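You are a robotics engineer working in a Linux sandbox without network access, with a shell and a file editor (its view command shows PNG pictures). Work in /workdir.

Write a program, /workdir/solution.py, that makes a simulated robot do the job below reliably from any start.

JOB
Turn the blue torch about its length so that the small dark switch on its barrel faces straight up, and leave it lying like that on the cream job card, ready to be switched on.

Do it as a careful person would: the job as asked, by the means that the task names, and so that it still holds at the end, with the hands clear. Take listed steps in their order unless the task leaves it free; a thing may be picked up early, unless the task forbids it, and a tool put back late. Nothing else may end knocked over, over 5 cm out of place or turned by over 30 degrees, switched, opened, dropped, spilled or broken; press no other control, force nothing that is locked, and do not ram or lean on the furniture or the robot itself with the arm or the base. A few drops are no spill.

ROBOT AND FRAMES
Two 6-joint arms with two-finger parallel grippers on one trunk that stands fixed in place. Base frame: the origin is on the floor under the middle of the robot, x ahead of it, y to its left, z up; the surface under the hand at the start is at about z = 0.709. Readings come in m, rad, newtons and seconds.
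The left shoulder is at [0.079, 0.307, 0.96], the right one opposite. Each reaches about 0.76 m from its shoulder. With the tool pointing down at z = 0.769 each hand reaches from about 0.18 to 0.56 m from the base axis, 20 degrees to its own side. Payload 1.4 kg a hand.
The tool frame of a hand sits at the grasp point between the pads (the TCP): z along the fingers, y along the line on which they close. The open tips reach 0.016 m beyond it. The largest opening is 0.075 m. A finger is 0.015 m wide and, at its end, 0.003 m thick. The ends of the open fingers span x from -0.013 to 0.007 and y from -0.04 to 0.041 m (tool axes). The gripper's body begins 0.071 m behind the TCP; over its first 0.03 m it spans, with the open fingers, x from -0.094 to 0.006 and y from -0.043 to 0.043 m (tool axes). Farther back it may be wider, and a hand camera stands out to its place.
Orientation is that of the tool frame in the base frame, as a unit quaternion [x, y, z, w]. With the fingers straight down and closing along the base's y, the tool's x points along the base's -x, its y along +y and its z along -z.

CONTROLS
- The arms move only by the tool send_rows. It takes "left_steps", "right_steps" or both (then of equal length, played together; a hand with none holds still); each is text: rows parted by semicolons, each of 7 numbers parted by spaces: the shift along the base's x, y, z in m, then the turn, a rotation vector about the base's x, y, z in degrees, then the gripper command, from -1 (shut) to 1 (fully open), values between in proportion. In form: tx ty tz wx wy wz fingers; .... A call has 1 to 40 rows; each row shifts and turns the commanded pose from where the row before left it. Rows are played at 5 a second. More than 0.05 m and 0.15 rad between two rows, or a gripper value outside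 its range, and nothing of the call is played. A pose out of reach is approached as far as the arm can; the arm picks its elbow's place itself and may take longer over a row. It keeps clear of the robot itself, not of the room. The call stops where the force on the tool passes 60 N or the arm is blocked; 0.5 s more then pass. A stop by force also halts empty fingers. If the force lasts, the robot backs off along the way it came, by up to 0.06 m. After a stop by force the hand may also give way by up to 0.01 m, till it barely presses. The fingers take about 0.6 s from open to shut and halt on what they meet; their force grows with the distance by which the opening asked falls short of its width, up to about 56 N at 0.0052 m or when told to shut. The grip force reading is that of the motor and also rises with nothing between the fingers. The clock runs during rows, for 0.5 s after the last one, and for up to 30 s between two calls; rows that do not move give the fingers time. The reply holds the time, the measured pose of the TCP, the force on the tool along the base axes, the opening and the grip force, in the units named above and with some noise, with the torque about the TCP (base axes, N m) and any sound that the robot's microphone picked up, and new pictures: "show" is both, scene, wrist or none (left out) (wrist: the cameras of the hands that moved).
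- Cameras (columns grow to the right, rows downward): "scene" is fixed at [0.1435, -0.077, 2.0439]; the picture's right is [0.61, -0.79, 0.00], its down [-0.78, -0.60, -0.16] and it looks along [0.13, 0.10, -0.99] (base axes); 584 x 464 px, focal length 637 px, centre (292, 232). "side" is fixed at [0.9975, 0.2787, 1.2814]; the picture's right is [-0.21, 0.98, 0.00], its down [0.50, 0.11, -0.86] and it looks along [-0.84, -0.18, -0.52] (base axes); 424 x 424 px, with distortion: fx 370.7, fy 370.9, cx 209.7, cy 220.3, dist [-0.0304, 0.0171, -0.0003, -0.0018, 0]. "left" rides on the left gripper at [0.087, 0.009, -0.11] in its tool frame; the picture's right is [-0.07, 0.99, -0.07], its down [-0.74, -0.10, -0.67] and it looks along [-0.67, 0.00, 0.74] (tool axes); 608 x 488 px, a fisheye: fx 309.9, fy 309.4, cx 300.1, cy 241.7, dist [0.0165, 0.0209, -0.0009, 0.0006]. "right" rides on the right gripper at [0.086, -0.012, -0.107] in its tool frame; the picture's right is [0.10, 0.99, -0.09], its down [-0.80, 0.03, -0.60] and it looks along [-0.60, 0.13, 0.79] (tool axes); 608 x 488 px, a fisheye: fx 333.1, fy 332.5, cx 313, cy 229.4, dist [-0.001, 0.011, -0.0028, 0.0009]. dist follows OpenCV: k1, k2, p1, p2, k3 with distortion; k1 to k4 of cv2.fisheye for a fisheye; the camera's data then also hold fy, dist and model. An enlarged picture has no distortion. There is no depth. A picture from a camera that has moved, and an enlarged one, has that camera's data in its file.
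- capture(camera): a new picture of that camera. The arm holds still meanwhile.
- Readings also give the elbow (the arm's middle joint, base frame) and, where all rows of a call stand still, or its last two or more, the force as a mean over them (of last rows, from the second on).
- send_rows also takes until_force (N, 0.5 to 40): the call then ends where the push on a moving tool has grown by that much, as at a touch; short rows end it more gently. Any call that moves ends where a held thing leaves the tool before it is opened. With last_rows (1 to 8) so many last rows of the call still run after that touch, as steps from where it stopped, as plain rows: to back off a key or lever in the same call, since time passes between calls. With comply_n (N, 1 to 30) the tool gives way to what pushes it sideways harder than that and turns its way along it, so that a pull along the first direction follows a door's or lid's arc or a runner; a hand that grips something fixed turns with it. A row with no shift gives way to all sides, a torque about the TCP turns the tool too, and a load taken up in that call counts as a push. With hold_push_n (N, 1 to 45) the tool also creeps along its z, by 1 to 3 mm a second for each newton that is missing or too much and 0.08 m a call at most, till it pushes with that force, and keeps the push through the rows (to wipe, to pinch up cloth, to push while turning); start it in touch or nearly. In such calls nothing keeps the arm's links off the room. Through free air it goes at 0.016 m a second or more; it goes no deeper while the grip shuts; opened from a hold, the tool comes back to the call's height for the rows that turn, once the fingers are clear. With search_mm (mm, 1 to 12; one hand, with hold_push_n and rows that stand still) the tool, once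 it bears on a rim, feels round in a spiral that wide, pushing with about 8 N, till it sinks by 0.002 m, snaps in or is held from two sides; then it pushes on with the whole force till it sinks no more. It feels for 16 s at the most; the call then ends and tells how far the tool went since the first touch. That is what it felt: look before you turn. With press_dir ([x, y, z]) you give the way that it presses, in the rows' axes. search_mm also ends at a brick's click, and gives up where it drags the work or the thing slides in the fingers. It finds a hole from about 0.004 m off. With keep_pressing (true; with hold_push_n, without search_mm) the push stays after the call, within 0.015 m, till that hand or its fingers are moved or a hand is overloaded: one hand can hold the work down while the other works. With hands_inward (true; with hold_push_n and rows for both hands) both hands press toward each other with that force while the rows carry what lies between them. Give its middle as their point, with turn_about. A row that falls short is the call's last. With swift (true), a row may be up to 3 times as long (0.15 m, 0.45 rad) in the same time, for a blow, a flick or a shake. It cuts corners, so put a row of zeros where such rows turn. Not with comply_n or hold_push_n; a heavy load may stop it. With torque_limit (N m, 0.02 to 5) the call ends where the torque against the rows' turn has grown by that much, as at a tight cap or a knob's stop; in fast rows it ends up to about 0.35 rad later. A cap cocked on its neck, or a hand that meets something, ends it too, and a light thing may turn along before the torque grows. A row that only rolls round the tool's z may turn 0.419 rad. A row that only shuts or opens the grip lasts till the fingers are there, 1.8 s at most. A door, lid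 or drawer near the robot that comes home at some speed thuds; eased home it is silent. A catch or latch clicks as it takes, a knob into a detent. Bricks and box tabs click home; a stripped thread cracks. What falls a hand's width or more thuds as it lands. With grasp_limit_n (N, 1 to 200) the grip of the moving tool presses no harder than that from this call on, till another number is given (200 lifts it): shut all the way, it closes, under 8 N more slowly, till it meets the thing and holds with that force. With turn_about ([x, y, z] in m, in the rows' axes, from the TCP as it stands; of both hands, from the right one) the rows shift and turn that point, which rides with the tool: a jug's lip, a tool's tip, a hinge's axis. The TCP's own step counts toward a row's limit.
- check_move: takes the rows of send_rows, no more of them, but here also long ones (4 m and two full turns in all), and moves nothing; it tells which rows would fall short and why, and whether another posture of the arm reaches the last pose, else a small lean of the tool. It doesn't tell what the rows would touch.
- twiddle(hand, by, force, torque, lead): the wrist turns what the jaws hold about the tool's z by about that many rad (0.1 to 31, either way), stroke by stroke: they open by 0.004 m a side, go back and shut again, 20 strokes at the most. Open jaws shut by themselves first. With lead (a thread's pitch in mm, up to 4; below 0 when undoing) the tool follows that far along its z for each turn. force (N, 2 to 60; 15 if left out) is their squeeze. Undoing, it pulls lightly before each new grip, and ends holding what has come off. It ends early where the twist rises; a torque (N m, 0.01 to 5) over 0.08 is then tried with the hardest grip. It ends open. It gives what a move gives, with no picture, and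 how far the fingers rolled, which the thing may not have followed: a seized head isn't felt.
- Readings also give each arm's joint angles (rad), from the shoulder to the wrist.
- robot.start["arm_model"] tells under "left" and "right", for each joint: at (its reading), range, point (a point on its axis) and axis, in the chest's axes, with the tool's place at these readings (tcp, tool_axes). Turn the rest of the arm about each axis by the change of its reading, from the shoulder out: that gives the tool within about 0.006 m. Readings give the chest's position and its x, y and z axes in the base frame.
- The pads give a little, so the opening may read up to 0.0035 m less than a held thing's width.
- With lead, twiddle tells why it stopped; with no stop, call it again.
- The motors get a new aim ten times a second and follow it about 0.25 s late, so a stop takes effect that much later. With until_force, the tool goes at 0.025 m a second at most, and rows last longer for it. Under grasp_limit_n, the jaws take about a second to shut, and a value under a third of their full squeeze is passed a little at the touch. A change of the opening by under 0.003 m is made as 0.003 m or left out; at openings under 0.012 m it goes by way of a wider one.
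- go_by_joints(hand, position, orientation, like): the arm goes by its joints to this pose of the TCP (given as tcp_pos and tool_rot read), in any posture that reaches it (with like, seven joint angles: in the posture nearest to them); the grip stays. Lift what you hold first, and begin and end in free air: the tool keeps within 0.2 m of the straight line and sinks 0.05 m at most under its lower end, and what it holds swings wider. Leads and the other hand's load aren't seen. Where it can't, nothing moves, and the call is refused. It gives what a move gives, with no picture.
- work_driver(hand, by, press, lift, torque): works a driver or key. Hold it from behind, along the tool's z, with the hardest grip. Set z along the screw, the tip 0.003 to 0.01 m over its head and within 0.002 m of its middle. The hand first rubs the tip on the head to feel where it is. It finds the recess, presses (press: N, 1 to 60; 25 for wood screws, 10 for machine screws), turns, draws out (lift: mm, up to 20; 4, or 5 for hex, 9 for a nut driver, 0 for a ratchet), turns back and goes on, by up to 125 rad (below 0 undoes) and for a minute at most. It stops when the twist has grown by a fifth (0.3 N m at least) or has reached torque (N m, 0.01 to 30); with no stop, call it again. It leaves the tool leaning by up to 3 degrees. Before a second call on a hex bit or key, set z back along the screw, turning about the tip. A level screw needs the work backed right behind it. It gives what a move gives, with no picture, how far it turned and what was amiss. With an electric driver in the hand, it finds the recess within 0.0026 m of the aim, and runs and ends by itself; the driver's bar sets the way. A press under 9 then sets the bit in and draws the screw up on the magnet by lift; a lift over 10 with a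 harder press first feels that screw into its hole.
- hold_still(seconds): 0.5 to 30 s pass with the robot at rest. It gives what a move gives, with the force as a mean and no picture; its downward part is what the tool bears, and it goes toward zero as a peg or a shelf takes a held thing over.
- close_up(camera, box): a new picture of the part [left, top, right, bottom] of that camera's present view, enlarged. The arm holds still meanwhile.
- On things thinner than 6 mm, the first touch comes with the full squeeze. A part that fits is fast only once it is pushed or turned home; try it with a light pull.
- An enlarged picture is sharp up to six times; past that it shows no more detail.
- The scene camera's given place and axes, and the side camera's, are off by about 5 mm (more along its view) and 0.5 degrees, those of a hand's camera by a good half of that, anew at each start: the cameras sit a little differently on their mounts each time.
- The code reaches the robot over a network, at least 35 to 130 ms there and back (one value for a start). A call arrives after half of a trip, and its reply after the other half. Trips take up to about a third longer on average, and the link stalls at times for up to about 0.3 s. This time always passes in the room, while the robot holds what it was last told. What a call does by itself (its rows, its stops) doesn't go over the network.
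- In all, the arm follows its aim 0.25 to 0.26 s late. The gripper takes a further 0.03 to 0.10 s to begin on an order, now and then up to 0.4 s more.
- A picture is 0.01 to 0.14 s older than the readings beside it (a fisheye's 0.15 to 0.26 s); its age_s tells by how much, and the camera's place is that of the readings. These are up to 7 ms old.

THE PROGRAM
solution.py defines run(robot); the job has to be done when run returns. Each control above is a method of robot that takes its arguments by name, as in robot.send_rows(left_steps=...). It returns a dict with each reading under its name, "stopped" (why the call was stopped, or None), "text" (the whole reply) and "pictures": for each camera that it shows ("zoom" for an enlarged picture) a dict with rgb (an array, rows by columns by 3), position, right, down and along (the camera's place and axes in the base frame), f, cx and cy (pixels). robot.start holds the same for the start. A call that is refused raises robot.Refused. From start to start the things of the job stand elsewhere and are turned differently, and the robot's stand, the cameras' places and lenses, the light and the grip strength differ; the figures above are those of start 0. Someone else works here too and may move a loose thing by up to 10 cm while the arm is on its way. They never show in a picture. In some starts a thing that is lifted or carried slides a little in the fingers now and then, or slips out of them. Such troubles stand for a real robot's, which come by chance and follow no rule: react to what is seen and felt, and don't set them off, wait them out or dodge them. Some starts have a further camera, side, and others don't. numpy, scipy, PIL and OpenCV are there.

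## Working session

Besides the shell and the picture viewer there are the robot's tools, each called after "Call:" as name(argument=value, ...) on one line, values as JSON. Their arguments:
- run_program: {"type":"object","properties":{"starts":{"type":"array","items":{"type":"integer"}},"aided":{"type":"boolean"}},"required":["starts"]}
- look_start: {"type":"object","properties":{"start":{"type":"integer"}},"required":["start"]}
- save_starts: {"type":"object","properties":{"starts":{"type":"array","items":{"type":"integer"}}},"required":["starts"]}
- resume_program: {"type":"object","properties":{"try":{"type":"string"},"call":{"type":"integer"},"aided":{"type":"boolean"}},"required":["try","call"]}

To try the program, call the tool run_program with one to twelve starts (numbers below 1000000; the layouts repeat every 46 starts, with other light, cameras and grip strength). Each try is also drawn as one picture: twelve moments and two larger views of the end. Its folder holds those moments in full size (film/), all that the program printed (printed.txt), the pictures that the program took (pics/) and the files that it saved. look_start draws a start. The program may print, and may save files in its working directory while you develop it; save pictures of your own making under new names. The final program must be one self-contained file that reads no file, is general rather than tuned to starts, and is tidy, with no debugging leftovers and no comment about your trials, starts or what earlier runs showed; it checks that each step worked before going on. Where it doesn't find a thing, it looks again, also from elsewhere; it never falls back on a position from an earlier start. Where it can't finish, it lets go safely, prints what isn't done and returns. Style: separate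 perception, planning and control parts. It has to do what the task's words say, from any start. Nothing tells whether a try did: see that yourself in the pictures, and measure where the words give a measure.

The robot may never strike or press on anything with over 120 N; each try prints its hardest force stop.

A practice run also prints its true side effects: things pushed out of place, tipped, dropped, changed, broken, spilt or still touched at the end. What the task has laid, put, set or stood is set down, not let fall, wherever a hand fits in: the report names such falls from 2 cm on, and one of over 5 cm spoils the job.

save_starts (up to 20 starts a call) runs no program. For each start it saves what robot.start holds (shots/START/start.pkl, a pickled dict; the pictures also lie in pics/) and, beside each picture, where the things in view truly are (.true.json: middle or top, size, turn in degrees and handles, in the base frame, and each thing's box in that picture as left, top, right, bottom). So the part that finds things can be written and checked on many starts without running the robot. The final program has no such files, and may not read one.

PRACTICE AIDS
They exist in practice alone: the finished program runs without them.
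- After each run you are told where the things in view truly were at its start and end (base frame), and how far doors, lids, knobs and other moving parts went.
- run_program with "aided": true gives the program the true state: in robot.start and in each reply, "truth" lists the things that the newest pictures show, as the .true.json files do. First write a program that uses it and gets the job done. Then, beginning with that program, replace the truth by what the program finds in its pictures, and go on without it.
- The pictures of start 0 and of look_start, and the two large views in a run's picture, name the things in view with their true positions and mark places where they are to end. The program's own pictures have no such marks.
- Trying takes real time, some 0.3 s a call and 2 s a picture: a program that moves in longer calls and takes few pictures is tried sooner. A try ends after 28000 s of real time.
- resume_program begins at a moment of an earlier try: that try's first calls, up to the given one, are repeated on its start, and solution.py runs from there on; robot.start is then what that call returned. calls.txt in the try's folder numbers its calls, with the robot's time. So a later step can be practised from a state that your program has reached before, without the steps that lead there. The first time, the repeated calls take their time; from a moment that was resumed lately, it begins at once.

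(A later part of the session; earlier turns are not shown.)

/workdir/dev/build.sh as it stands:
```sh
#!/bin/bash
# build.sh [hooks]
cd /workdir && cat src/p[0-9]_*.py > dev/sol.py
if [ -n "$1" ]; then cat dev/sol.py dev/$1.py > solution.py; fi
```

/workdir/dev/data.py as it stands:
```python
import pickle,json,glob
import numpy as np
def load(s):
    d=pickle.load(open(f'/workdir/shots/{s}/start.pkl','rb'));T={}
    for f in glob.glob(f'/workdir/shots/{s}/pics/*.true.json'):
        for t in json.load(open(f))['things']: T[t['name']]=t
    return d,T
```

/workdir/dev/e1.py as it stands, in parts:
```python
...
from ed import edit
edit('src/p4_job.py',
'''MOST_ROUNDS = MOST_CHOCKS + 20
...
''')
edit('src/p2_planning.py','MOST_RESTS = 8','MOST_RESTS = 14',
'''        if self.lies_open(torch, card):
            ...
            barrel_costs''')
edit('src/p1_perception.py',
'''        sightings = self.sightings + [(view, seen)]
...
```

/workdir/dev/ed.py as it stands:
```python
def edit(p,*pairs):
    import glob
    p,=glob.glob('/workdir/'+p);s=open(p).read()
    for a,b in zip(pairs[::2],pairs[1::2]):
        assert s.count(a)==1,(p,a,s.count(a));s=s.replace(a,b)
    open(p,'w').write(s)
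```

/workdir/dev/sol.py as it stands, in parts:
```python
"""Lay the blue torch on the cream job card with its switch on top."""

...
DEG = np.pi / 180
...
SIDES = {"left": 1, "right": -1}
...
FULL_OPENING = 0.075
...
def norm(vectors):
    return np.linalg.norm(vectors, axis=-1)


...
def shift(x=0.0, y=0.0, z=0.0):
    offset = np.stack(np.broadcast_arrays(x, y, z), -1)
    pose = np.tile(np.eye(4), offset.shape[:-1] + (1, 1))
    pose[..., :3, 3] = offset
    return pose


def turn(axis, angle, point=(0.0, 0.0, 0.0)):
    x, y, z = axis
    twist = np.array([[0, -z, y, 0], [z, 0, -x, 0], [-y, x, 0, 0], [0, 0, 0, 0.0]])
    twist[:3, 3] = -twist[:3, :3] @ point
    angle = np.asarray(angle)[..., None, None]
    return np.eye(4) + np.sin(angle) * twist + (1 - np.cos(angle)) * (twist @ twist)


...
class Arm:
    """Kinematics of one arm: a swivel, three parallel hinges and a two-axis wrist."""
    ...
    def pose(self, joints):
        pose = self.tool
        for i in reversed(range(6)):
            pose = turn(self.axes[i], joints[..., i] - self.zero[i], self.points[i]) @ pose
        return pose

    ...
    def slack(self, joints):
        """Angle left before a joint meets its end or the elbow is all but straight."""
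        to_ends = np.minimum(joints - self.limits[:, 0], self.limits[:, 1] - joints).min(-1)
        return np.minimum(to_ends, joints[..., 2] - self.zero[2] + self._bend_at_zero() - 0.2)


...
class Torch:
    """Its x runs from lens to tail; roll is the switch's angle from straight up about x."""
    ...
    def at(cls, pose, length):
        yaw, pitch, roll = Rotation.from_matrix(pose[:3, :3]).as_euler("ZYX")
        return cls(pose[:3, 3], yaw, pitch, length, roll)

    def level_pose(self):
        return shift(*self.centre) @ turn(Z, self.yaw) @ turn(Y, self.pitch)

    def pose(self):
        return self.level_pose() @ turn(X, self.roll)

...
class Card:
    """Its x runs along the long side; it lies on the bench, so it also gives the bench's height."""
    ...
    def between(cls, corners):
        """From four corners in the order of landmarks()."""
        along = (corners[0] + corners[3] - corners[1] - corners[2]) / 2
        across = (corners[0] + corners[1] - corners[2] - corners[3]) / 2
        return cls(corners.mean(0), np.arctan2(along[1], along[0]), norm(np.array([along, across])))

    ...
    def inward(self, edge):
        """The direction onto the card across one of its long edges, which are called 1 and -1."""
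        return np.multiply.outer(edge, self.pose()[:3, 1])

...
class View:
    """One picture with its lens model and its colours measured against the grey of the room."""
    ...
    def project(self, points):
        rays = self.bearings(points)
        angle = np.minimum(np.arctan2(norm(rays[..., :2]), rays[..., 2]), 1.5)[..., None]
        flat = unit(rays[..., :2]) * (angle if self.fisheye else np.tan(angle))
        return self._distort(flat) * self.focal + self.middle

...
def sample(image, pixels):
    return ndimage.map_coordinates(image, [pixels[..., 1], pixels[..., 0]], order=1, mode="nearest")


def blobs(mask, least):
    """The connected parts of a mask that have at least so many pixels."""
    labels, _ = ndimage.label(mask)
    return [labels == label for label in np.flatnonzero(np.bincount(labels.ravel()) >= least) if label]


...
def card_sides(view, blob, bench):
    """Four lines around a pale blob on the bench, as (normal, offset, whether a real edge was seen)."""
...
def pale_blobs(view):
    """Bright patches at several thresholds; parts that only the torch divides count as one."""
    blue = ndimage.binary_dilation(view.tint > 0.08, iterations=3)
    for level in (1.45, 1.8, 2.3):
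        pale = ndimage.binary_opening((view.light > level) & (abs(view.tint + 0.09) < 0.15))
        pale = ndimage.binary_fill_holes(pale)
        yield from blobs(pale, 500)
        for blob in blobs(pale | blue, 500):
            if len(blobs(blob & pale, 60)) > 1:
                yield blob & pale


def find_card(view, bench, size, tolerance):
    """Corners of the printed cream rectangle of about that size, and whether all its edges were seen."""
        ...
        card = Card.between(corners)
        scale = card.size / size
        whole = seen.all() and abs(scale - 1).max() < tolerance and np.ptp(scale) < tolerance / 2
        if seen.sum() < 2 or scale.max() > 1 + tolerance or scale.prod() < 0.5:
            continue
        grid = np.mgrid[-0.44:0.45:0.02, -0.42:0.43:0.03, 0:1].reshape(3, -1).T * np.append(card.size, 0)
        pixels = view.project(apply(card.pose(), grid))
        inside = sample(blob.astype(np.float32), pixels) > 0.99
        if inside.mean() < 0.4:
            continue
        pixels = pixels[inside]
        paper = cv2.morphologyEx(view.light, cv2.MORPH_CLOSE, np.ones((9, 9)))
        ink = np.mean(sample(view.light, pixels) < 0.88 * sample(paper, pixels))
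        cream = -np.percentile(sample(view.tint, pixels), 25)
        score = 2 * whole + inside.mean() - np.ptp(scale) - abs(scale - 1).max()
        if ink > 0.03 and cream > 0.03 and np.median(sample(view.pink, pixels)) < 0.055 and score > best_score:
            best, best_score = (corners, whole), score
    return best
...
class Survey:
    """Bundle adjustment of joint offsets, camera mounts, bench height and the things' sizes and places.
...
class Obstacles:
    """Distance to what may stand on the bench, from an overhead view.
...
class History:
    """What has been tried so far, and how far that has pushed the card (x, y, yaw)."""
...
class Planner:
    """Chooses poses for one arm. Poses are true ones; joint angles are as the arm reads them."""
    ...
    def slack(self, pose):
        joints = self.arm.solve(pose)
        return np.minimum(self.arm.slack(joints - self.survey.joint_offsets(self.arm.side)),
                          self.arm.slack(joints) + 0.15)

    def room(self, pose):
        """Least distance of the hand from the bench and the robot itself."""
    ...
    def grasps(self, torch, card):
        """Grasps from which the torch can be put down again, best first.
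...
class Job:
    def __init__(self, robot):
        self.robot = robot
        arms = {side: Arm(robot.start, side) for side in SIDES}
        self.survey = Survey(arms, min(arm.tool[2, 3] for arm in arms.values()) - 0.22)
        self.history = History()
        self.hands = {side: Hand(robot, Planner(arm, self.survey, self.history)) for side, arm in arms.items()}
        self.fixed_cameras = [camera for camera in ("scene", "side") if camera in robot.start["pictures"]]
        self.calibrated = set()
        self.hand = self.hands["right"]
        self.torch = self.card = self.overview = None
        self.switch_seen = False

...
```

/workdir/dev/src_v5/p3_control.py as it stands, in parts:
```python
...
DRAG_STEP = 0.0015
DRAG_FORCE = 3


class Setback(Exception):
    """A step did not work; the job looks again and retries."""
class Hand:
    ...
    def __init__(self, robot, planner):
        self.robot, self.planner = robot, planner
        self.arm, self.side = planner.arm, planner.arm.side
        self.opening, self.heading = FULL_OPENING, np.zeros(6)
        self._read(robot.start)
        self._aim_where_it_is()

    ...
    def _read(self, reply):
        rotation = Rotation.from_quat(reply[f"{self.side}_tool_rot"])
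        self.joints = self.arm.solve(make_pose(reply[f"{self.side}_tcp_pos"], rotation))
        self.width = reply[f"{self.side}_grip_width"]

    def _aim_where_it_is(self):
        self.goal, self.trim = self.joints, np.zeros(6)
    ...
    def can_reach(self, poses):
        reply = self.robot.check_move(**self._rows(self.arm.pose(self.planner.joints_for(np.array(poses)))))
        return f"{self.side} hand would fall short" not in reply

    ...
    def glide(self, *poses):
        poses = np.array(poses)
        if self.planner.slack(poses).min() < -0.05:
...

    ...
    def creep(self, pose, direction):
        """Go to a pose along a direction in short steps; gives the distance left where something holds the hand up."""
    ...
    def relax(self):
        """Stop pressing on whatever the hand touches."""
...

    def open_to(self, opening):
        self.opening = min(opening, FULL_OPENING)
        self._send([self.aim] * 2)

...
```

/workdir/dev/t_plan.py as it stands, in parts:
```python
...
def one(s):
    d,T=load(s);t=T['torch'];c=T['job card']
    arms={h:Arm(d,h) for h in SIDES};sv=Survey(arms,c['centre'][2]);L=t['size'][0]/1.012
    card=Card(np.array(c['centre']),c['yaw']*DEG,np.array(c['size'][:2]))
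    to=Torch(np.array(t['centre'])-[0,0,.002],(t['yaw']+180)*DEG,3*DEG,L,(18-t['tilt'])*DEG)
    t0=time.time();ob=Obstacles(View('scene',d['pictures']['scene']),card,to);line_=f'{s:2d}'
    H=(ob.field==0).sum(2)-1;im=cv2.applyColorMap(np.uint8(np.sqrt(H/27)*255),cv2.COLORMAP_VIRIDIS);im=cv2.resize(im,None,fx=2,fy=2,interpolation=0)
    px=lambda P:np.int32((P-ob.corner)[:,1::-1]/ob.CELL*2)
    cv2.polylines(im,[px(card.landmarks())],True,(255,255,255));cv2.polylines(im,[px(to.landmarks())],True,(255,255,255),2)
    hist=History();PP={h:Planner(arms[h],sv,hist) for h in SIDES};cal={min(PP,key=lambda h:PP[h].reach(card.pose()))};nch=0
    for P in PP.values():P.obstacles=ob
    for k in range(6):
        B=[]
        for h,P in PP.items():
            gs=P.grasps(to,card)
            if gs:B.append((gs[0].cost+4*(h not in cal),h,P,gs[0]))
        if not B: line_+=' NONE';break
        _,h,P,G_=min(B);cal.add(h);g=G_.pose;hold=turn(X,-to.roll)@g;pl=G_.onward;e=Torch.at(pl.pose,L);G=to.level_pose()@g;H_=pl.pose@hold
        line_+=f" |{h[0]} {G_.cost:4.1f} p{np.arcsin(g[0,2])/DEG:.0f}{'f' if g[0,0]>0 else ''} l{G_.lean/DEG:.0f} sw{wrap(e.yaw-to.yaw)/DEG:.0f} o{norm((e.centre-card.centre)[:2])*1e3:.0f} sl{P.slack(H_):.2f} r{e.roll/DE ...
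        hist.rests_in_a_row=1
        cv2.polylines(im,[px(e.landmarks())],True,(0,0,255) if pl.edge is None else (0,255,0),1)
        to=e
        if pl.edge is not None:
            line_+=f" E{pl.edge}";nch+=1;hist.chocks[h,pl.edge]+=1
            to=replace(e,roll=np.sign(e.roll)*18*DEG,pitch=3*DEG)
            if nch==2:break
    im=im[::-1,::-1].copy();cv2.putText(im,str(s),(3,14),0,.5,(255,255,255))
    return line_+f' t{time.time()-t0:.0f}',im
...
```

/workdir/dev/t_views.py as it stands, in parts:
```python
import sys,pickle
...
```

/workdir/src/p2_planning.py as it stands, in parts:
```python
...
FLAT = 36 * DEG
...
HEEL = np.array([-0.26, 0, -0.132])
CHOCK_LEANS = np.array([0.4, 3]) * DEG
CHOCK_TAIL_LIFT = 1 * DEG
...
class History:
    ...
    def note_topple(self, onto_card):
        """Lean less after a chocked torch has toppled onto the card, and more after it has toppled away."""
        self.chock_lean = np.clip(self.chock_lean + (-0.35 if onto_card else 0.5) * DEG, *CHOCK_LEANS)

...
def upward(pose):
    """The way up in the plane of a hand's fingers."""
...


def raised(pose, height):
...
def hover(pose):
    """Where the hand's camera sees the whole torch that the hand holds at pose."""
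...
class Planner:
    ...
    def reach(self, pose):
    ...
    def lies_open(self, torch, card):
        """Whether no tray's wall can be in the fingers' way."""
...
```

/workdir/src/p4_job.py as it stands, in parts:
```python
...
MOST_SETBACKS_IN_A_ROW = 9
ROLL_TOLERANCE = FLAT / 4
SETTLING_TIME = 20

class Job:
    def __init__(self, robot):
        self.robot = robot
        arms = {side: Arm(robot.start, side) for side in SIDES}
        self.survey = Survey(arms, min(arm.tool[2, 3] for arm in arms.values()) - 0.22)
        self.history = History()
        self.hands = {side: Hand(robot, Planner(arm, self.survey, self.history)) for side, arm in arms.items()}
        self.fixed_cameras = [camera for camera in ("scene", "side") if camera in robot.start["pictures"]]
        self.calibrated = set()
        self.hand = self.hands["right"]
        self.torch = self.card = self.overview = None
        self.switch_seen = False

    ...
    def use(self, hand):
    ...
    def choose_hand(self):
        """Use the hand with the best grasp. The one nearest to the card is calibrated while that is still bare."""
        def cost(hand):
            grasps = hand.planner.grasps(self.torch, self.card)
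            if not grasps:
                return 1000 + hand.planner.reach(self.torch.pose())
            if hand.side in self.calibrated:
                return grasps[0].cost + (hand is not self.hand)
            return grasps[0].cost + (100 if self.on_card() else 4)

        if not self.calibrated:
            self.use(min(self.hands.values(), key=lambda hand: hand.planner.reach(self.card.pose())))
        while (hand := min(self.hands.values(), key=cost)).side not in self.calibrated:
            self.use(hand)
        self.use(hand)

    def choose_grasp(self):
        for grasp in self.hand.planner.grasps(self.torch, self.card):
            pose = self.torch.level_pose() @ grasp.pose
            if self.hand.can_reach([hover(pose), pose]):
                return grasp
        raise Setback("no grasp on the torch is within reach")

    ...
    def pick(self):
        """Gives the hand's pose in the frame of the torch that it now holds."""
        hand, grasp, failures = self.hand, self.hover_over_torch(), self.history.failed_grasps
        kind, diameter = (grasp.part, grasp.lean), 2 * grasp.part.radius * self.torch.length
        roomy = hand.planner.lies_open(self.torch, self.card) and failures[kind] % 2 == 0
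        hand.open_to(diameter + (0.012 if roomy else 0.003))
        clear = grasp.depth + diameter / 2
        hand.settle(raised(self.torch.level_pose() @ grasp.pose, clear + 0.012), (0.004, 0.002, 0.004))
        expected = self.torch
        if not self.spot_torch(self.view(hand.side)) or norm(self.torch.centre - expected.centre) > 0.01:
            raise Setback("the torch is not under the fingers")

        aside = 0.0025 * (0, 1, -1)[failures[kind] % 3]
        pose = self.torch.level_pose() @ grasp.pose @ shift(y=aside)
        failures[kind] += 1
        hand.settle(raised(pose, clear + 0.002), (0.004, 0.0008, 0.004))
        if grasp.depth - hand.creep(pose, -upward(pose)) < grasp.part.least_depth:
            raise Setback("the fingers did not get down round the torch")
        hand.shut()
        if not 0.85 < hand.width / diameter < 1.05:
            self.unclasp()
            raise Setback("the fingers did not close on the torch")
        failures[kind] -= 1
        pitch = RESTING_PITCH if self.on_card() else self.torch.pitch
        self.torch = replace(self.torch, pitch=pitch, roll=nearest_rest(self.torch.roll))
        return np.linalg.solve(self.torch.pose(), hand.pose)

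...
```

```bash
cd /workdir/dev; cat > t_near.py <<'E'
import sys,time
from sol import *
from data import load
from multiprocessing import Pool
def one(a):
    s,h=a
    d,T=load(s);t=T['torch'];c=T['job card']
    arms={h:Arm(d,h) for h in SIDES};sv=Survey(arms,c['centre'][2]);L=t['size'][0]/1.012
    card=Card(np.array(c['centre']),c['yaw']*DEG,np.array(c['size'][:2]))
    to=Torch(np.array(t['centre'])-[0,0,.002],(t['yaw']+180)*DEG,3*DEG,L,(18-t['tilt'])*DEG)
    ob=Obstacles(View('scene',d['pictures']['scene']),card,to);line_=f'{s:2d}'
    hist=History();P=Planner(arms[h],sv,hist);P.obstacles=ob;nch=0
    for k in range(7):
        gs=P.grasps(to,card)
        if not gs: line_+=' NONE';break
        G_=gs[0];g=G_.pose;hold=turn(X,-to.roll)@g;pl=G_.onward;e=Torch.at(pl.pose,L);G=to.level_pose()@g;H_=pl.pose@hold
        line_+=f" |{h[0]} {G_.cost:4.1f} p{np.arcsin(g[0,2])/DEG:.0f}{'f' if g[0,0]>0 else ''} l{G_.lean/DEG:.0f} yaw{e.yaw/DEG:.0f} o{norm((e.centre-card.centre)[:2])*1e3:.0f} sl{P.slack(H_):.2f} room{P.room(G)*1e3:.0f},{P.room(H_)*1e3:.0f}"
        hist.rests_in_a_row=1;to=e
        if pl.edge is not None:
            line_+=f" E{pl.edge}";nch+=1;hist.chocks[h,pl.edge]+=1;hist.card_drift[:2]+=card.inward(pl.edge)[:2]*.005
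            to=replace(e,roll=np.sign(e.roll)*18*DEG,pitch=3*DEG)
            if nch==4:break
    return line_
with Pool(2) as p:print(*p.map(one,[(s,h) for s in (25,0,16,17) for h in SIDES]),sep='\n')
E
./build.sh; python t_near.py
```

```text
25 |l 31.9 p30 l0 yaw-99 o15 sl0.82 room35,7 |l 12.4 p46 l0 yaw-91 o24 sl0.97 room12,28 E-1 |l  4.9 p26 l-18 yaw-91 o33 sl0.88 room34,16 E-1 |l  5.6 p26 l-18 yaw-91 o33 sl0.88 room43,16 E-1 |l  6.4 p26 l-18 yaw-91 o33 sl0.88 room43,16 E-1
25 |r 28.6 p-6 l0 yaw61 o25 sl0.56 room70,24 |r  5.9 p-10 l18 yaw66 o37 sl0.67 room37,40 E1 |r  7.9 p-10 l-18 yaw66 o37 sl0.67 room15,40 E1 |r  8.7 p-10 l-18 yaw66 o37 sl0.67 room15,40 E1 |r  9.4 p-10 l-18 yaw66 o37 sl0.67 room15,40 E1
 0 |l 28.9 p18 l0 yaw-57 o6 sl0.52 room56,35 |l  6.4 p18 l18 yaw-48 o26 sl0.62 room8,32 E-1 |l  7.0 p22 l18 yaw-48 o26 sl0.77 room10,27 E-1 |l  7.8 p22 l18 yaw-48 o26 sl0.77 room10,27 E-1 |l  8.5 p22 l18 yaw-48 o26 sl0.77 room10,27 E-1
 0 |r 27.1 p2 l0 yaw33 o6 sl0.75 room47,23 |r  3.7 p-6 l18 yaw38 o26 sl0.89 room38,42 E1 |r  3.6 p-6 l-18 yaw-48 o23 sl0.71 room31,42 E-1 |r  3.9 p-6 l18 yaw-48 o23 sl0.71 room26,42 E-1 |r  4.0 p-6 l18 yaw38 o26 sl0.89 room26,42 E1
16 |l 30.5 p-10 l0 yaw52 o22 sl0.13 room65,23 |l  5.6 p-34f l18 yaw71 o24 sl1.10 room47,44 E1 |l  7.4 p-34f l-18 yaw71 o24 sl1.10 room13,44 E1 |l  8.2 p-34f l-18 yaw71 o24 sl1.10 room13,44 E1 |l  8.9 p-34f l-18 yaw71 o24 sl1.10 room13,44 E1
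16 |r 26.9 p2 l0 yaw62 o7 sl0.75 room74,27 |r  3.9 p-10 l18 yaw71 o24 sl0.94 room36,40 E1 |r  5.2 p-10 l-18 yaw71 o24 sl0.94 room30,40 E1 |r  6.0 p-10 l-18 yaw71 o24 sl0.94 room30,40 E1 |r  6.7 p-10 l-18 yaw71 o24 sl0.94 room30,40 E1
17 |l 26.7 p22 l0 yaw-80 o6 sl0.39 room43,53 |l  3.3 p22 l18 yaw-95 o23 sl0.42 room35,57 E-1 |l  4.0 p22 l18 yaw-95 o23 sl0.42 room54,57 E-1 |l  4.8 p22 l18 yaw-95 o23 sl0.42 room54,57 E-1 |l  5.5 p22 l18 yaw-95 o23 sl0.42 room54,57 E-1
17 |r 26.5 p2 l0 yaw-20 o6 sl0.80 room46,41 |r  3.6 p2 l18 yaw-9 o26 sl0.76 room27,30 E1 |r  3.8 p-10 l-18 yaw-95 o26 sl0.29 room35,37 E-1 |r  4.1 p-10 l18 yaw-95 o26 sl0.29 room35,37 E-1 |r  4.0 p-10 l18 yaw-9 o23 sl0.96 room35,37 E1
```

```bash
cd /workdir/dev; cat > t_whole.py <<'E'
import json,glob,re
from sol import *
fs=sorted(glob.glob('/workdir/runs/025_start14/pics/*_right.png'),key=lambda f:int(re.search(r'/(\d+)_right',f)[1]))[1:13]
ims=[]
for f in fs:
    p=json.load(open(f[:-4]+'.json'));im=cv2.imread(f);p['rgb']=im[:,:,::-1].copy()
    v=View('right',p);c,w=find_card(v,0.78,np.array([.158,.112]),0.3)
    info=[]
    for b in pale_blobs(v):
        s=card_sides(v,b,.78)
        if s and b.sum()>2500: info.append((int(b.sum()),''.join('x' if q[2] else '.' for q in s),round(s[0][1]+s[2][1],3),round(s[1][1]+s[3][1],3)))
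    print(f[-14:],w,c is not None and Card.between(c).size.round(3),[i[:2] for i in info])
    if c is not None: cv2.polylines(im,[np.int32(v.project(c))],True,(0,0,255))
    ims.append(cv2.resize(im,None,fx=.55,fy=.55,interpolation=cv2.INTER_AREA))
cv2.imwrite('c.png',np.vstack([np.hstack(ims[i:i+4]) for i in (0,4,8)]))
E
python t_whole.py
```

```text
/464_right.png False False [(6313, '..x.'), (8411, 'x.x.'), (4425, 'x.x.'), (6165, '..x.'), (3602, '..x.'), (8049, 'x.x.'), (3769, '.xx.')]
/467_right.png False False [(2573, 'xx..'), (20547, '..x.'), (4078, '...x'), (3343, 'x.x.'), (5897, '.xx.'), (2511, 'xx..'), (17362, '..x.'), (3013, 'x.x.'), (3302, '...x')]
/470_right.png False False [(5551, '..x.'), (21053, '..x.'), (7867, '.x.x'), (6041, '..x.'), (22387, '..x.'), (8330, 'x.x.'), (17812, '..x.'), (4246, 'x.x.')]
/473_right.png False False [(35046, '..x.'), (6969, 'x.x.'), (2883, '..x.'), (27829, '..x.'), (5479, 'x.x.')]
/476_right.png False False [(7287, '..x.'), (8054, '..x.'), (7450, '.xx.'), (4237, '..x.')]
/479_right.png False False [(6173, '..x.'), (3022, 'xx..'), (20118, '..x.'), (18738, '.x.x'), (9195, '..x.'), (22185, '....'), (2881, 'xx..'), (14545, '.x.x'), (15170, '..x.'), (14918, '.x.x'), (2642, 'xx..'), (14578, 'x.x.')]
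/482_right.png False False [(6377, '.x.x'), (9323, 'x.x.'), (20889, 'x.x.'), (13598, '...x'), (8552, 'xxxx'), (21428, '....'), (3620, 'x.x.'), (15054, '..x.'), (11590, '...x'), (4969, 'x..x')]
/485_right.png False False [(2614, '.xx.'), (6793, 'x.x.'), (3514, 'xx..'), (36999, '..x.'), (40071, '....'), (10307, '..x.'), (3336, 'xx..'), (26838, 'x.x.'), (5846, '..x.'), (3063, 'xx..'), (17973, 'x.x.')]
/488_right.png False False [(32408, 'x.x.'), (6169, 'x.x.'), (5965, '.x..'), (40835, 'x...'), (25623, '..x.'), (5044, 'x.x.'), (3786, '.x..'), (11690, 'x.x.'), (4108, 'x.x.'), (3367, '.x.x')]
/491_right.png False False [(6546, '..x.'), (11231, 'x.x.'), (12203, '.xx.'), (2647, 'x..x'), (10796, 'x.x.'), (4977, '..x.')]
/494_right.png False False [(4308, '..x.'), (5108, 'x.x.'), (3791, '..x.'), (8414, '..x.'), (4861, 'x.x.'), (7736, '..x.')]
/497_right.png False False [(9362, '.xx.'), (3639, 'xxx.'), (13349, '..x.'), (9680, '..x.'), (3804, 'xx..'), (3583, 'xxx.'), (9395, '..x.'), (3695, 'xx..'), (3400, 'xx..')]
```

View /workdir/dev/c.png

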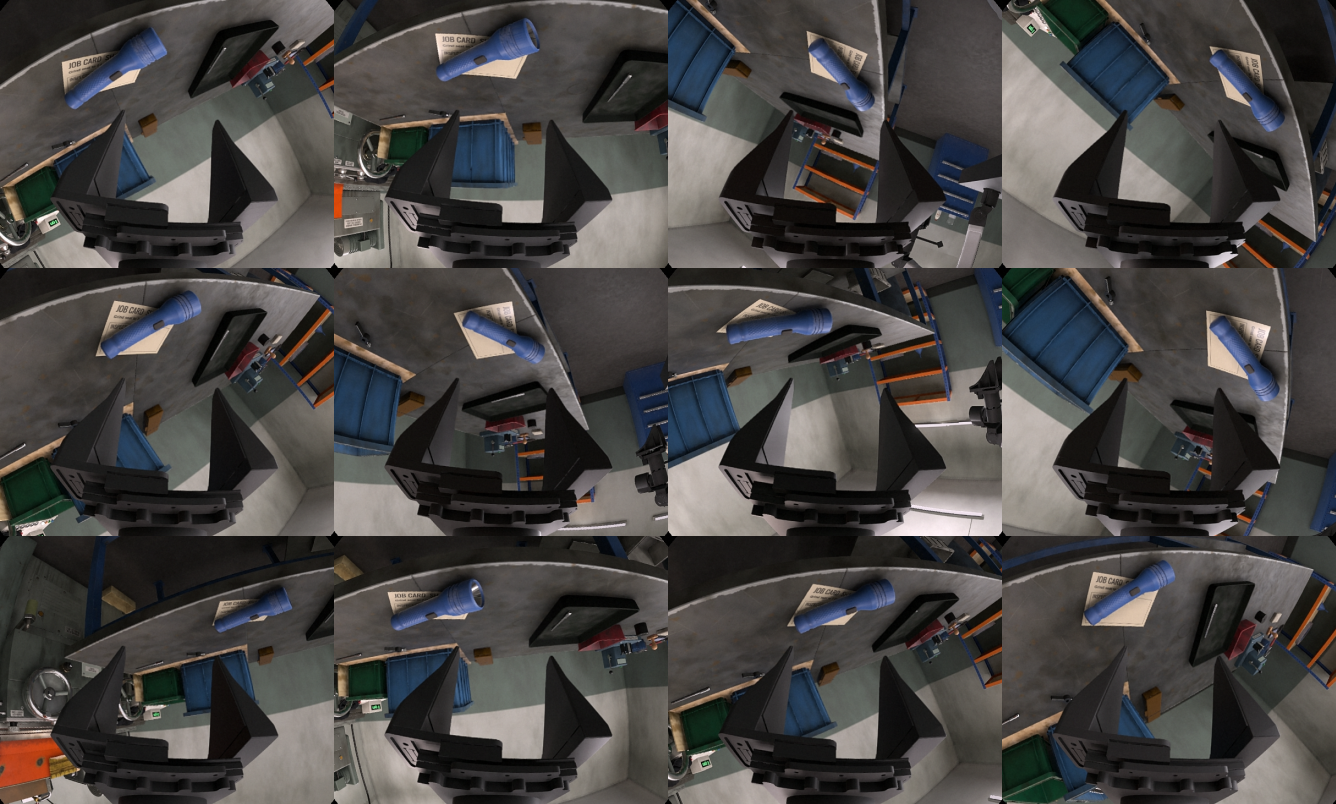

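```bash
cd /workdir/dev; cat > t_whole2.py <<'E'
import json,glob,re
from sol import *
fs=sorted(glob.glob('/workdir/runs/025_start14/pics/*_right.png'),key=lambda f:int(re.search(r'/(\d+)_right',f)[1]))[1:13]
ims=[]
for f in [fs[i] for i in (0,4,7,11)]:
    p=json.load(open(f[:-4]+'.json'));im=cv2.imread(f);p['rgb']=im[:,:,::-1].copy()
    view=View('right',p)
    blue = ndimage.binary_dilation(view.tint > 0.08, iterations=3)
    pale = ndimage.binary_fill_holes(ndimage.binary_opening((view.light > 1.45) & (abs(view.tint + 0.09) < 0.15)))
    o=im.copy();o[blue,0]=255;o[pale,2]=255;o[pale,1]=100
    ims.append(o[:240])
cv2.imwrite('c.png',np.vstack([np.hstack(ims[i:i+2]) for i in (0,2)]))
E
python t_whole2.py; cat t_card.py | head -40
```

```text
import sys
from t_views import *
rng=np.random.default_rng(0)
for run in sys.argv[1:]:
    L,V=views(run);R=[];off=None
    for i,(v,d) in enumerate(V):
        if v.camera not in SIDES or d['by'] in('calibrate','first_look') or not d['card'] or 'job card' not in d['truth']: continue
        T=d['truth']['job card'];c=Card(**d['card'])
        yaw=c.yaw+wrap(2*(T['yaw']*DEG-c.yaw))/2
        off=c.centre[:2]-T['centre'][:2] if off is None else off
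        true=Card(np.append(T['centre'][:2]+off,c.centre[2]),yaw,c.size)
        e=replace(true,centre=true.centre+[*rng.uniform(-.006,.006,2),0],yaw=yaw+rng.uniform(-3,3)*DEG)
        a=track_card(v,e);b=track_card(v,true)
        R.append([i,*( ((a.centre-true.centre)[:2]*1e3).tolist()+[(a.yaw-yaw)/DEG] if a else [np.nan]*3),*(((b.centre-true.centre)[:2]*1e3).tolist()+[(b.yaw-yaw)/DEG] if b else [np.nan]*3)])
    R=np.array(R);np.set_printoptions(precision=1,suppress=True,linewidth=200)
    print(run,len(R),'none',np.isnan(R[:,1]).sum(),'median',np.nanmedian(R[:,1:],0),'p90',np.nanpercentile(abs(R[:,1:]-np.nanmedian(R[:,1:],0)),90,axis=0),'max',np.nanmax(abs(R[:,1:]-np.nanmedian(R[:,1:],0)),0))
```

View /workdir/dev/c.png

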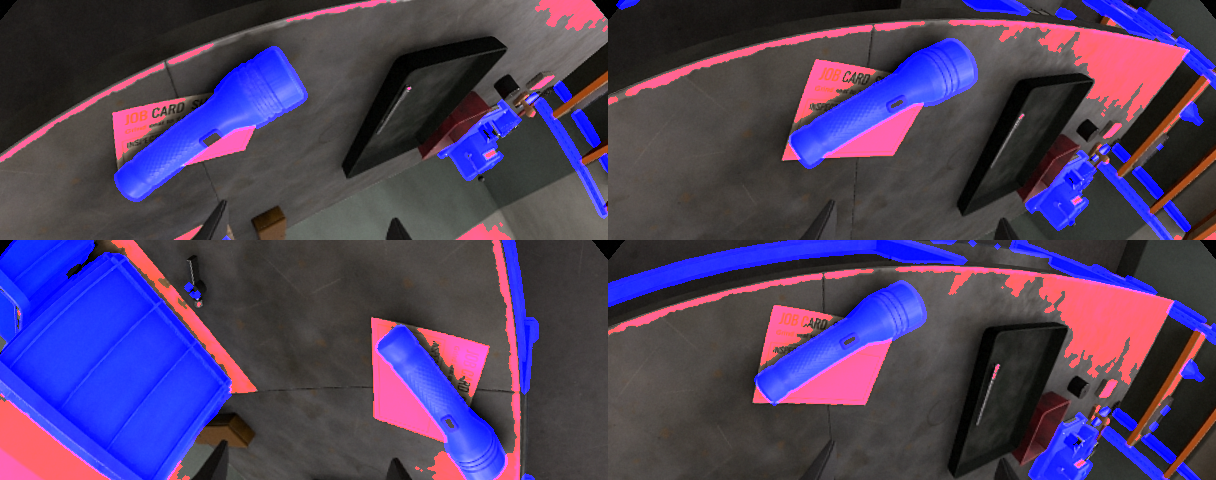

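```bash
cd /workdir/dev; cat t_views.py | head -14; cp sol.py sol_old.py; cat > e2.py <<'E'
from ed import edit
edit('src/p1_perception.py',
'''    """Bright patches at several thresholds; parts that only the torch divides count as one."""
    blue = ndimage.binary_dilation(view.tint > 0.08, iterations=3)
''','''    """Bright patches at several thresholds; parts that only the torch and its shadow divide count as one."""
    from_blue = ndimage.distance_transform_edt(~ndimage.binary_opening(view.tint > 0.08))
''',
'''        for blob in blobs(pale | blue, 500):
            if len(blobs(blob & pale, 60)) > 1:
                yield blob & pale
''','''        for shadow_width in (3, 14):
            for blob in blobs(pale | (from_blue <= shadow_width), 500):
                if len(parts := blobs(blob & pale, 60)) > 1:
                    yield np.any(parts, axis=0)
''',
'''        if inside.mean() < 0.4:
''','''        if inside.mean() + 0.3 * np.mean(sample(view.tint, pixels) > 0.14) < 0.4:
''')
E
python e2.py; ./build.sh; python t_whole.py | cut -c1-50; cat > t_find.py <<'E'
import glob,pickle,re,time,sys
import sol,sol_old,numpy as np
from multiprocessing import Pool
def one(f):
    L=pickle.load(open(f,'rb'));R=[];name=':'.join(re.search(r'(\d+)_start(\d+)',f).groups())
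    for i,d in enumerate(L['views']):
        if d['picture'] is None or not d['card'] or 'job card' not in d['truth']: continue
        if d['by'] in ('pick','hover_over_torch'): continue
        T=d['truth']['job card'];r=[name,i,d['camera'],d['by']]
        for m in (sol_old,sol):
            v=m.View(d['camera'],d['picture'],d['joints']);v.pose=d['pose'];t=time.time()
            c,w=m.find_card(v,d['bench'],d['card']['size'],0.08)
            r+=[0 if c is None else 1+w, 0 if c is None else np.linalg.norm((c.mean(0)-T['centre'])[:2]),time.time()-t]
        R.append(r)
    return R
with Pool(2) as p:R=sum(p.map(one,sorted(glob.glob('/workdir/runs/02[56]_start*/log.pkl'))),[])
for cam in ('scene','side','hand'):
    A=np.array([r[4:] for r in R if (r[2] if r[2] in('scene','side') else 'hand')==cam],float)
    print(cam,len(A),'old',np.bincount(A[:,0].astype(int)),'new',np.bincount(A[:,3].astype(int)),'t',A[:,2].mean().round(2),A[:,5].mean().round(2))
for r in R:
    if (r[7]==2 or r[7]==1 and r[2] in('scene','side')) and r[8]>0.019 or r[4]>r[7]: print(*[round(x,3) if isinstance(x,float) else x for x in r])
E
python t_find.py
```

```text
import sys,pickle
from viz import *
def views(run):
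    L=pickle.load(open(f'/workdir/runs/{run}/log.pkl','rb'));out=[]
    for d in L['views']:
        v=View(d['camera'],d['picture'],d['joints']);v.pose=d['pose'];out.append((v,d))
    return L,out
if __name__=='__main__':
    T=[]
    for a in sys.argv[1:]:
        run,idx=a.split(':');L,V=views(run)
        for i in map(int,idx.split(',')):
            v,d=V[i];e=Torch(**d['torch']);DEBUG.clear();t=track_torch(v,e)
            f,sc=DEBUG[-1] if DEBUG else (None,0)
/464_right.png False False [(6313, '..x.'), (8411,
/467_right.png True [0.167 0.117] [(2573, 'xx..'),
/470_right.png False False [(5551, '..x.'), (21053
/473_right.png False False [(35046, '..x.'), (6969
/476_right.png True [0.175 0.12 ] [(7287, '..x.'),
/479_right.png False False [(6173, '..x.'), (3022,
/482_right.png False False [(6377, '.x.x'), (9323,
/485_right.png False False [(2614, '.xx.'), (6793,
/488_right.png False False [(32408, 'x.x.'), (6169
/491_right.png False False [(6546, '..x.'), (11231
/494_right.png False False [(4308, '..x.'), (5108,
/497_right.png False False [(9362, '.xx.'), (3639,
scene 72 old [ 9 12 51] new [ 9 11 52] t 0.08 0.11
side 7 old [2 1 4] new [2 1 4] t 0.06 0.09
hand 438 old [114  73 251] new [ 59  79 300] t 0.11 0.16
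026:18 20 right watch_load 2 0.005 0.088 1 0.04 0.133
026:25 55 scene look_around 1 0.024 0.088 1 0.024 0.122
026:25 56 scene look_around 1 0.024 0.081 1 0.024 0.122
026:25 57 scene look_around 1 0.024 0.084 1 0.024 0.118
026:25 58 scene look_around 1 0.024 0.08 1 0.024 0.12
026:25 59 scene look_around 1 0.024 0.08 1 0.024 0.125
026:25 60 scene look_around 1 0.024 0.085 1 0.024 0.124
026:25 61 scene look_around 1 0.024 0.082 1 0.024 0.127
026:25 62 scene look_around 1 0.024 0.083 1 0.024 0.124
```

```bash
cd /workdir/dev; cat > t_lean.py <<'E'
import sys,re,glob,numpy as np
from collections import defaultdict
R=[]
for run in sys.argv[1:]:
  for f in sorted(glob.glob(f'/workdir/runs/{run}_start*/printed.txt')):
    sg=0;kind='None';st=int(re.search(r'start(\d+)',f)[1])
    for l in open(f).read().split('\n'):
        if l.startswith('grasp'): g=l.split();flat=g[5]!='0' and g[9]!='0.17'
        elif 'place edge' in l: kind=l.split()[2];roll=float(l.split()[-1])
        elif 'relax' in l: m=re.search(r'tilt (\d+)',l);t0=m and int(m[1]);sg=1
        elif l.startswith(('Trying','Setback')): sg=0
        elif l.startswith('[') and sg:
            sg=0;m=re.search(r'tilt (\d+)',l);s=1 if roll>0 else -1
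            if kind!='None' and m and t0: r=s*(18-int(m[1]));R.append((st,flat,abs(roll),s,s*(18-t0),0 if abs(r)<8 else np.sign(r)))
R=np.array(R,float);K=R[(R[:,1]>0)&(R[:,0]!=0)]
f=lambda k:f"{(k==-1).sum()}/{(k==0).sum()}/{(k==1).sum()}"
print('away/ok/onto')
for s in(1,-1): print('true lean, way',s,{int(t):f(K[(K[:,4]==t)&(K[:,3]==s),5]) for t in np.unique(K[:,4])},'bias',(K[K[:,3]==s,4]-K[K[:,3]==s,2]).mean().round(2),(K[K[:,3]==s,4]-K[K[:,3]==s,2]).std().round(2))
c=np.round(K[:,2]*2)/2
print('cmd',{float(t):f(K[c==t,5]) for t in np.unique(c)})
K=R[R[:,1]==0];print('vertex/head',{int(t):f(K[K[:,4]==t,5]) for t in np.unique(K[:,4])})
E
python t_lean.py 021 025 026; python t_lean.py 022 023 024
```

```text
away/ok/onto
true lean, way 1 {0: '0/1/2', 1: '0/4/0', 2: '0/6/3', 3: '0/1/1'} bias 0.12 0.7
true lean, way -1 {0: '0/0/1', 1: '0/2/1', 2: '0/9/7', 3: '0/0/2'} bias 0.36 0.45
cmd {0.5: '0/1/2', 1.0: '0/4/1', 1.5: '0/16/14', 2.0: '0/2/0'}
vertex/head {-5: '1/0/0', 0: '1/0/1', 1: '0/0/3', 2: '0/0/1'}
away/ok/onto
true lean, way 1 {1: '0/1/1', 2: '0/7/6', 3: '0/3/5', 4: '0/0/3', 5: '0/0/1'} bias 0.02 0.76
true lean, way -1 {1: '0/1/1', 2: '1/10/1', 3: '0/6/6', 4: '0/0/1', 5: '0/0/0'} bias 0.33 0.59
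cmd {1.0: '0/1/1', 1.5: '0/8/1', 2.0: '1/10/2', 2.5: '0/4/8', 3.0: '0/5/13'}
vertex/head {}
```

```bash
cd /workdir/dev; cat > e3.py <<'E'
from ed import edit
edit('src/p2_planning.py','CHOCK_LEANS = np.array([0.4, 3]) * DEG','CHOCK_LEANS = np.array([0.1, 2.3]) * DEG',
'(-0.35 if onto_card else 0.5)','(-0.25 if onto_card else 0.5)')
edit('src/p3_control.py','''        self.width = reply[f"{self.side}_grip_width"]
''','''        self.width = reply[f"{self.side}_grip_width"]
        self.support = reply[f"{self.side}_ft_force"][2]
''',
'''        self.opening, self.heading = FULL_OPENING, np.zeros(6)
''','''        self.opening, self.heading = FULL_OPENING, np.zeros(6)
        self.standoff = 0.0
''',
'''    def open_to(self, opening):''','''    def back_off(self, left):
        """If the fingertips bear on the bench so far short of their goal, lift them off and stay higher from now on."""
        if self.support > TOUCH_FORCE:
            self.standoff = min(self.standoff + left + 0.002, 0.004)
            self.relax()
            self.glide(raised(self.pose, 0.002))

    def open_to(self, opening):''',
'''DRAG_FORCE = 3
''','''DRAG_FORCE = 3
TOUCH_FORCE = 5
''')
edit('src/p4_job.py',
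'''ROLL_TOLERANCE''' + ''' = FLAT / 4
''','''CRAMPED_REACH = 0.26
ROLL_TOLERANCE = FLAT / 4
''',
'''        self.calibrated = set()
''','''        self.calibrated, self.handicaps = set(), Counter()
''',
'''        """Use the hand with the best grasp. The one nearest to the card is calibrated while that is still bare."""
''','''        """Use the hand with the best grasp. Hands that will work at the card are calibrated while it is bare."""
''',
'''                return grasps[0].cost + (hand is not self.hand)
''','''                return grasps[0].cost + self.handicaps[hand.side] + (hand is not self.hand)
''',
'''            self.use(min(self.hands.values(), key=lambda hand: hand.planner.reach(self.card.pose())))
''','''            nearest, other = sorted(self.hands.values(), key=lambda hand: hand.planner.reach(self.card.pose()))
            self.use(nearest)
            if nearest.planner.reach(self.card.pose()) < CRAMPED_REACH:
                self.use(other)
''',
'''        for grasp in self.hand.planner.grasps(self.torch, self.card):
            pose = self.torch.level_pose() @ grasp.pose
            if self.hand.can_reach([hover(pose), pose]):
                return grasp
''','''        """The best grasp that passes the robot's own check. Better ones that fail it count against the hand."""
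        grasps = self.hand.planner.grasps(self.torch, self.card)
        for grasp in grasps:
            pose = self.torch.level_pose() @ grasp.pose
            if self.hand.can_reach([hover(pose), pose]):
                self.handicaps[self.hand.side] = grasp.cost - grasps[0].cost
                return grasp
        self.handicaps[self.hand.side] += 200
''',
'''        roomy = hand.planner.lies_open(self.torch, self.card) and failures[kind] % 2 == 0
        hand.open_to(diameter + (0.012 if roomy else 0.003))
''','''        roomy = hand.planner.lies_open(self.torch, self.card)
        hand.open_to(diameter + (0.012 if roomy and failures[kind] % 2 == 0 else 0.003))
''',
'''        pose = self.torch.level_pose() @ grasp.pose @ shift(y=aside)
''','''        pose = raised(self.torch.level_pose() @ grasp.pose @ shift(y=aside), hand.standoff)
''',
'''        if grasp.depth - hand.creep(pose, -upward(pose)) < grasp.part.least_depth:
            raise Setback("the fingers did not get down round the torch")
''','''        left = hand.creep(pose, -upward(pose))
        if roomy and left < grasp.depth:
            hand.back_off(left)
        if grasp.depth - left < grasp.part.least_depth:
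            raise Setback("the fingers did not get down round the torch")
''')
E
python e3.py; ./build.sh hooks; cd ..; python -c "import solution"
```

```text
(no output)
```

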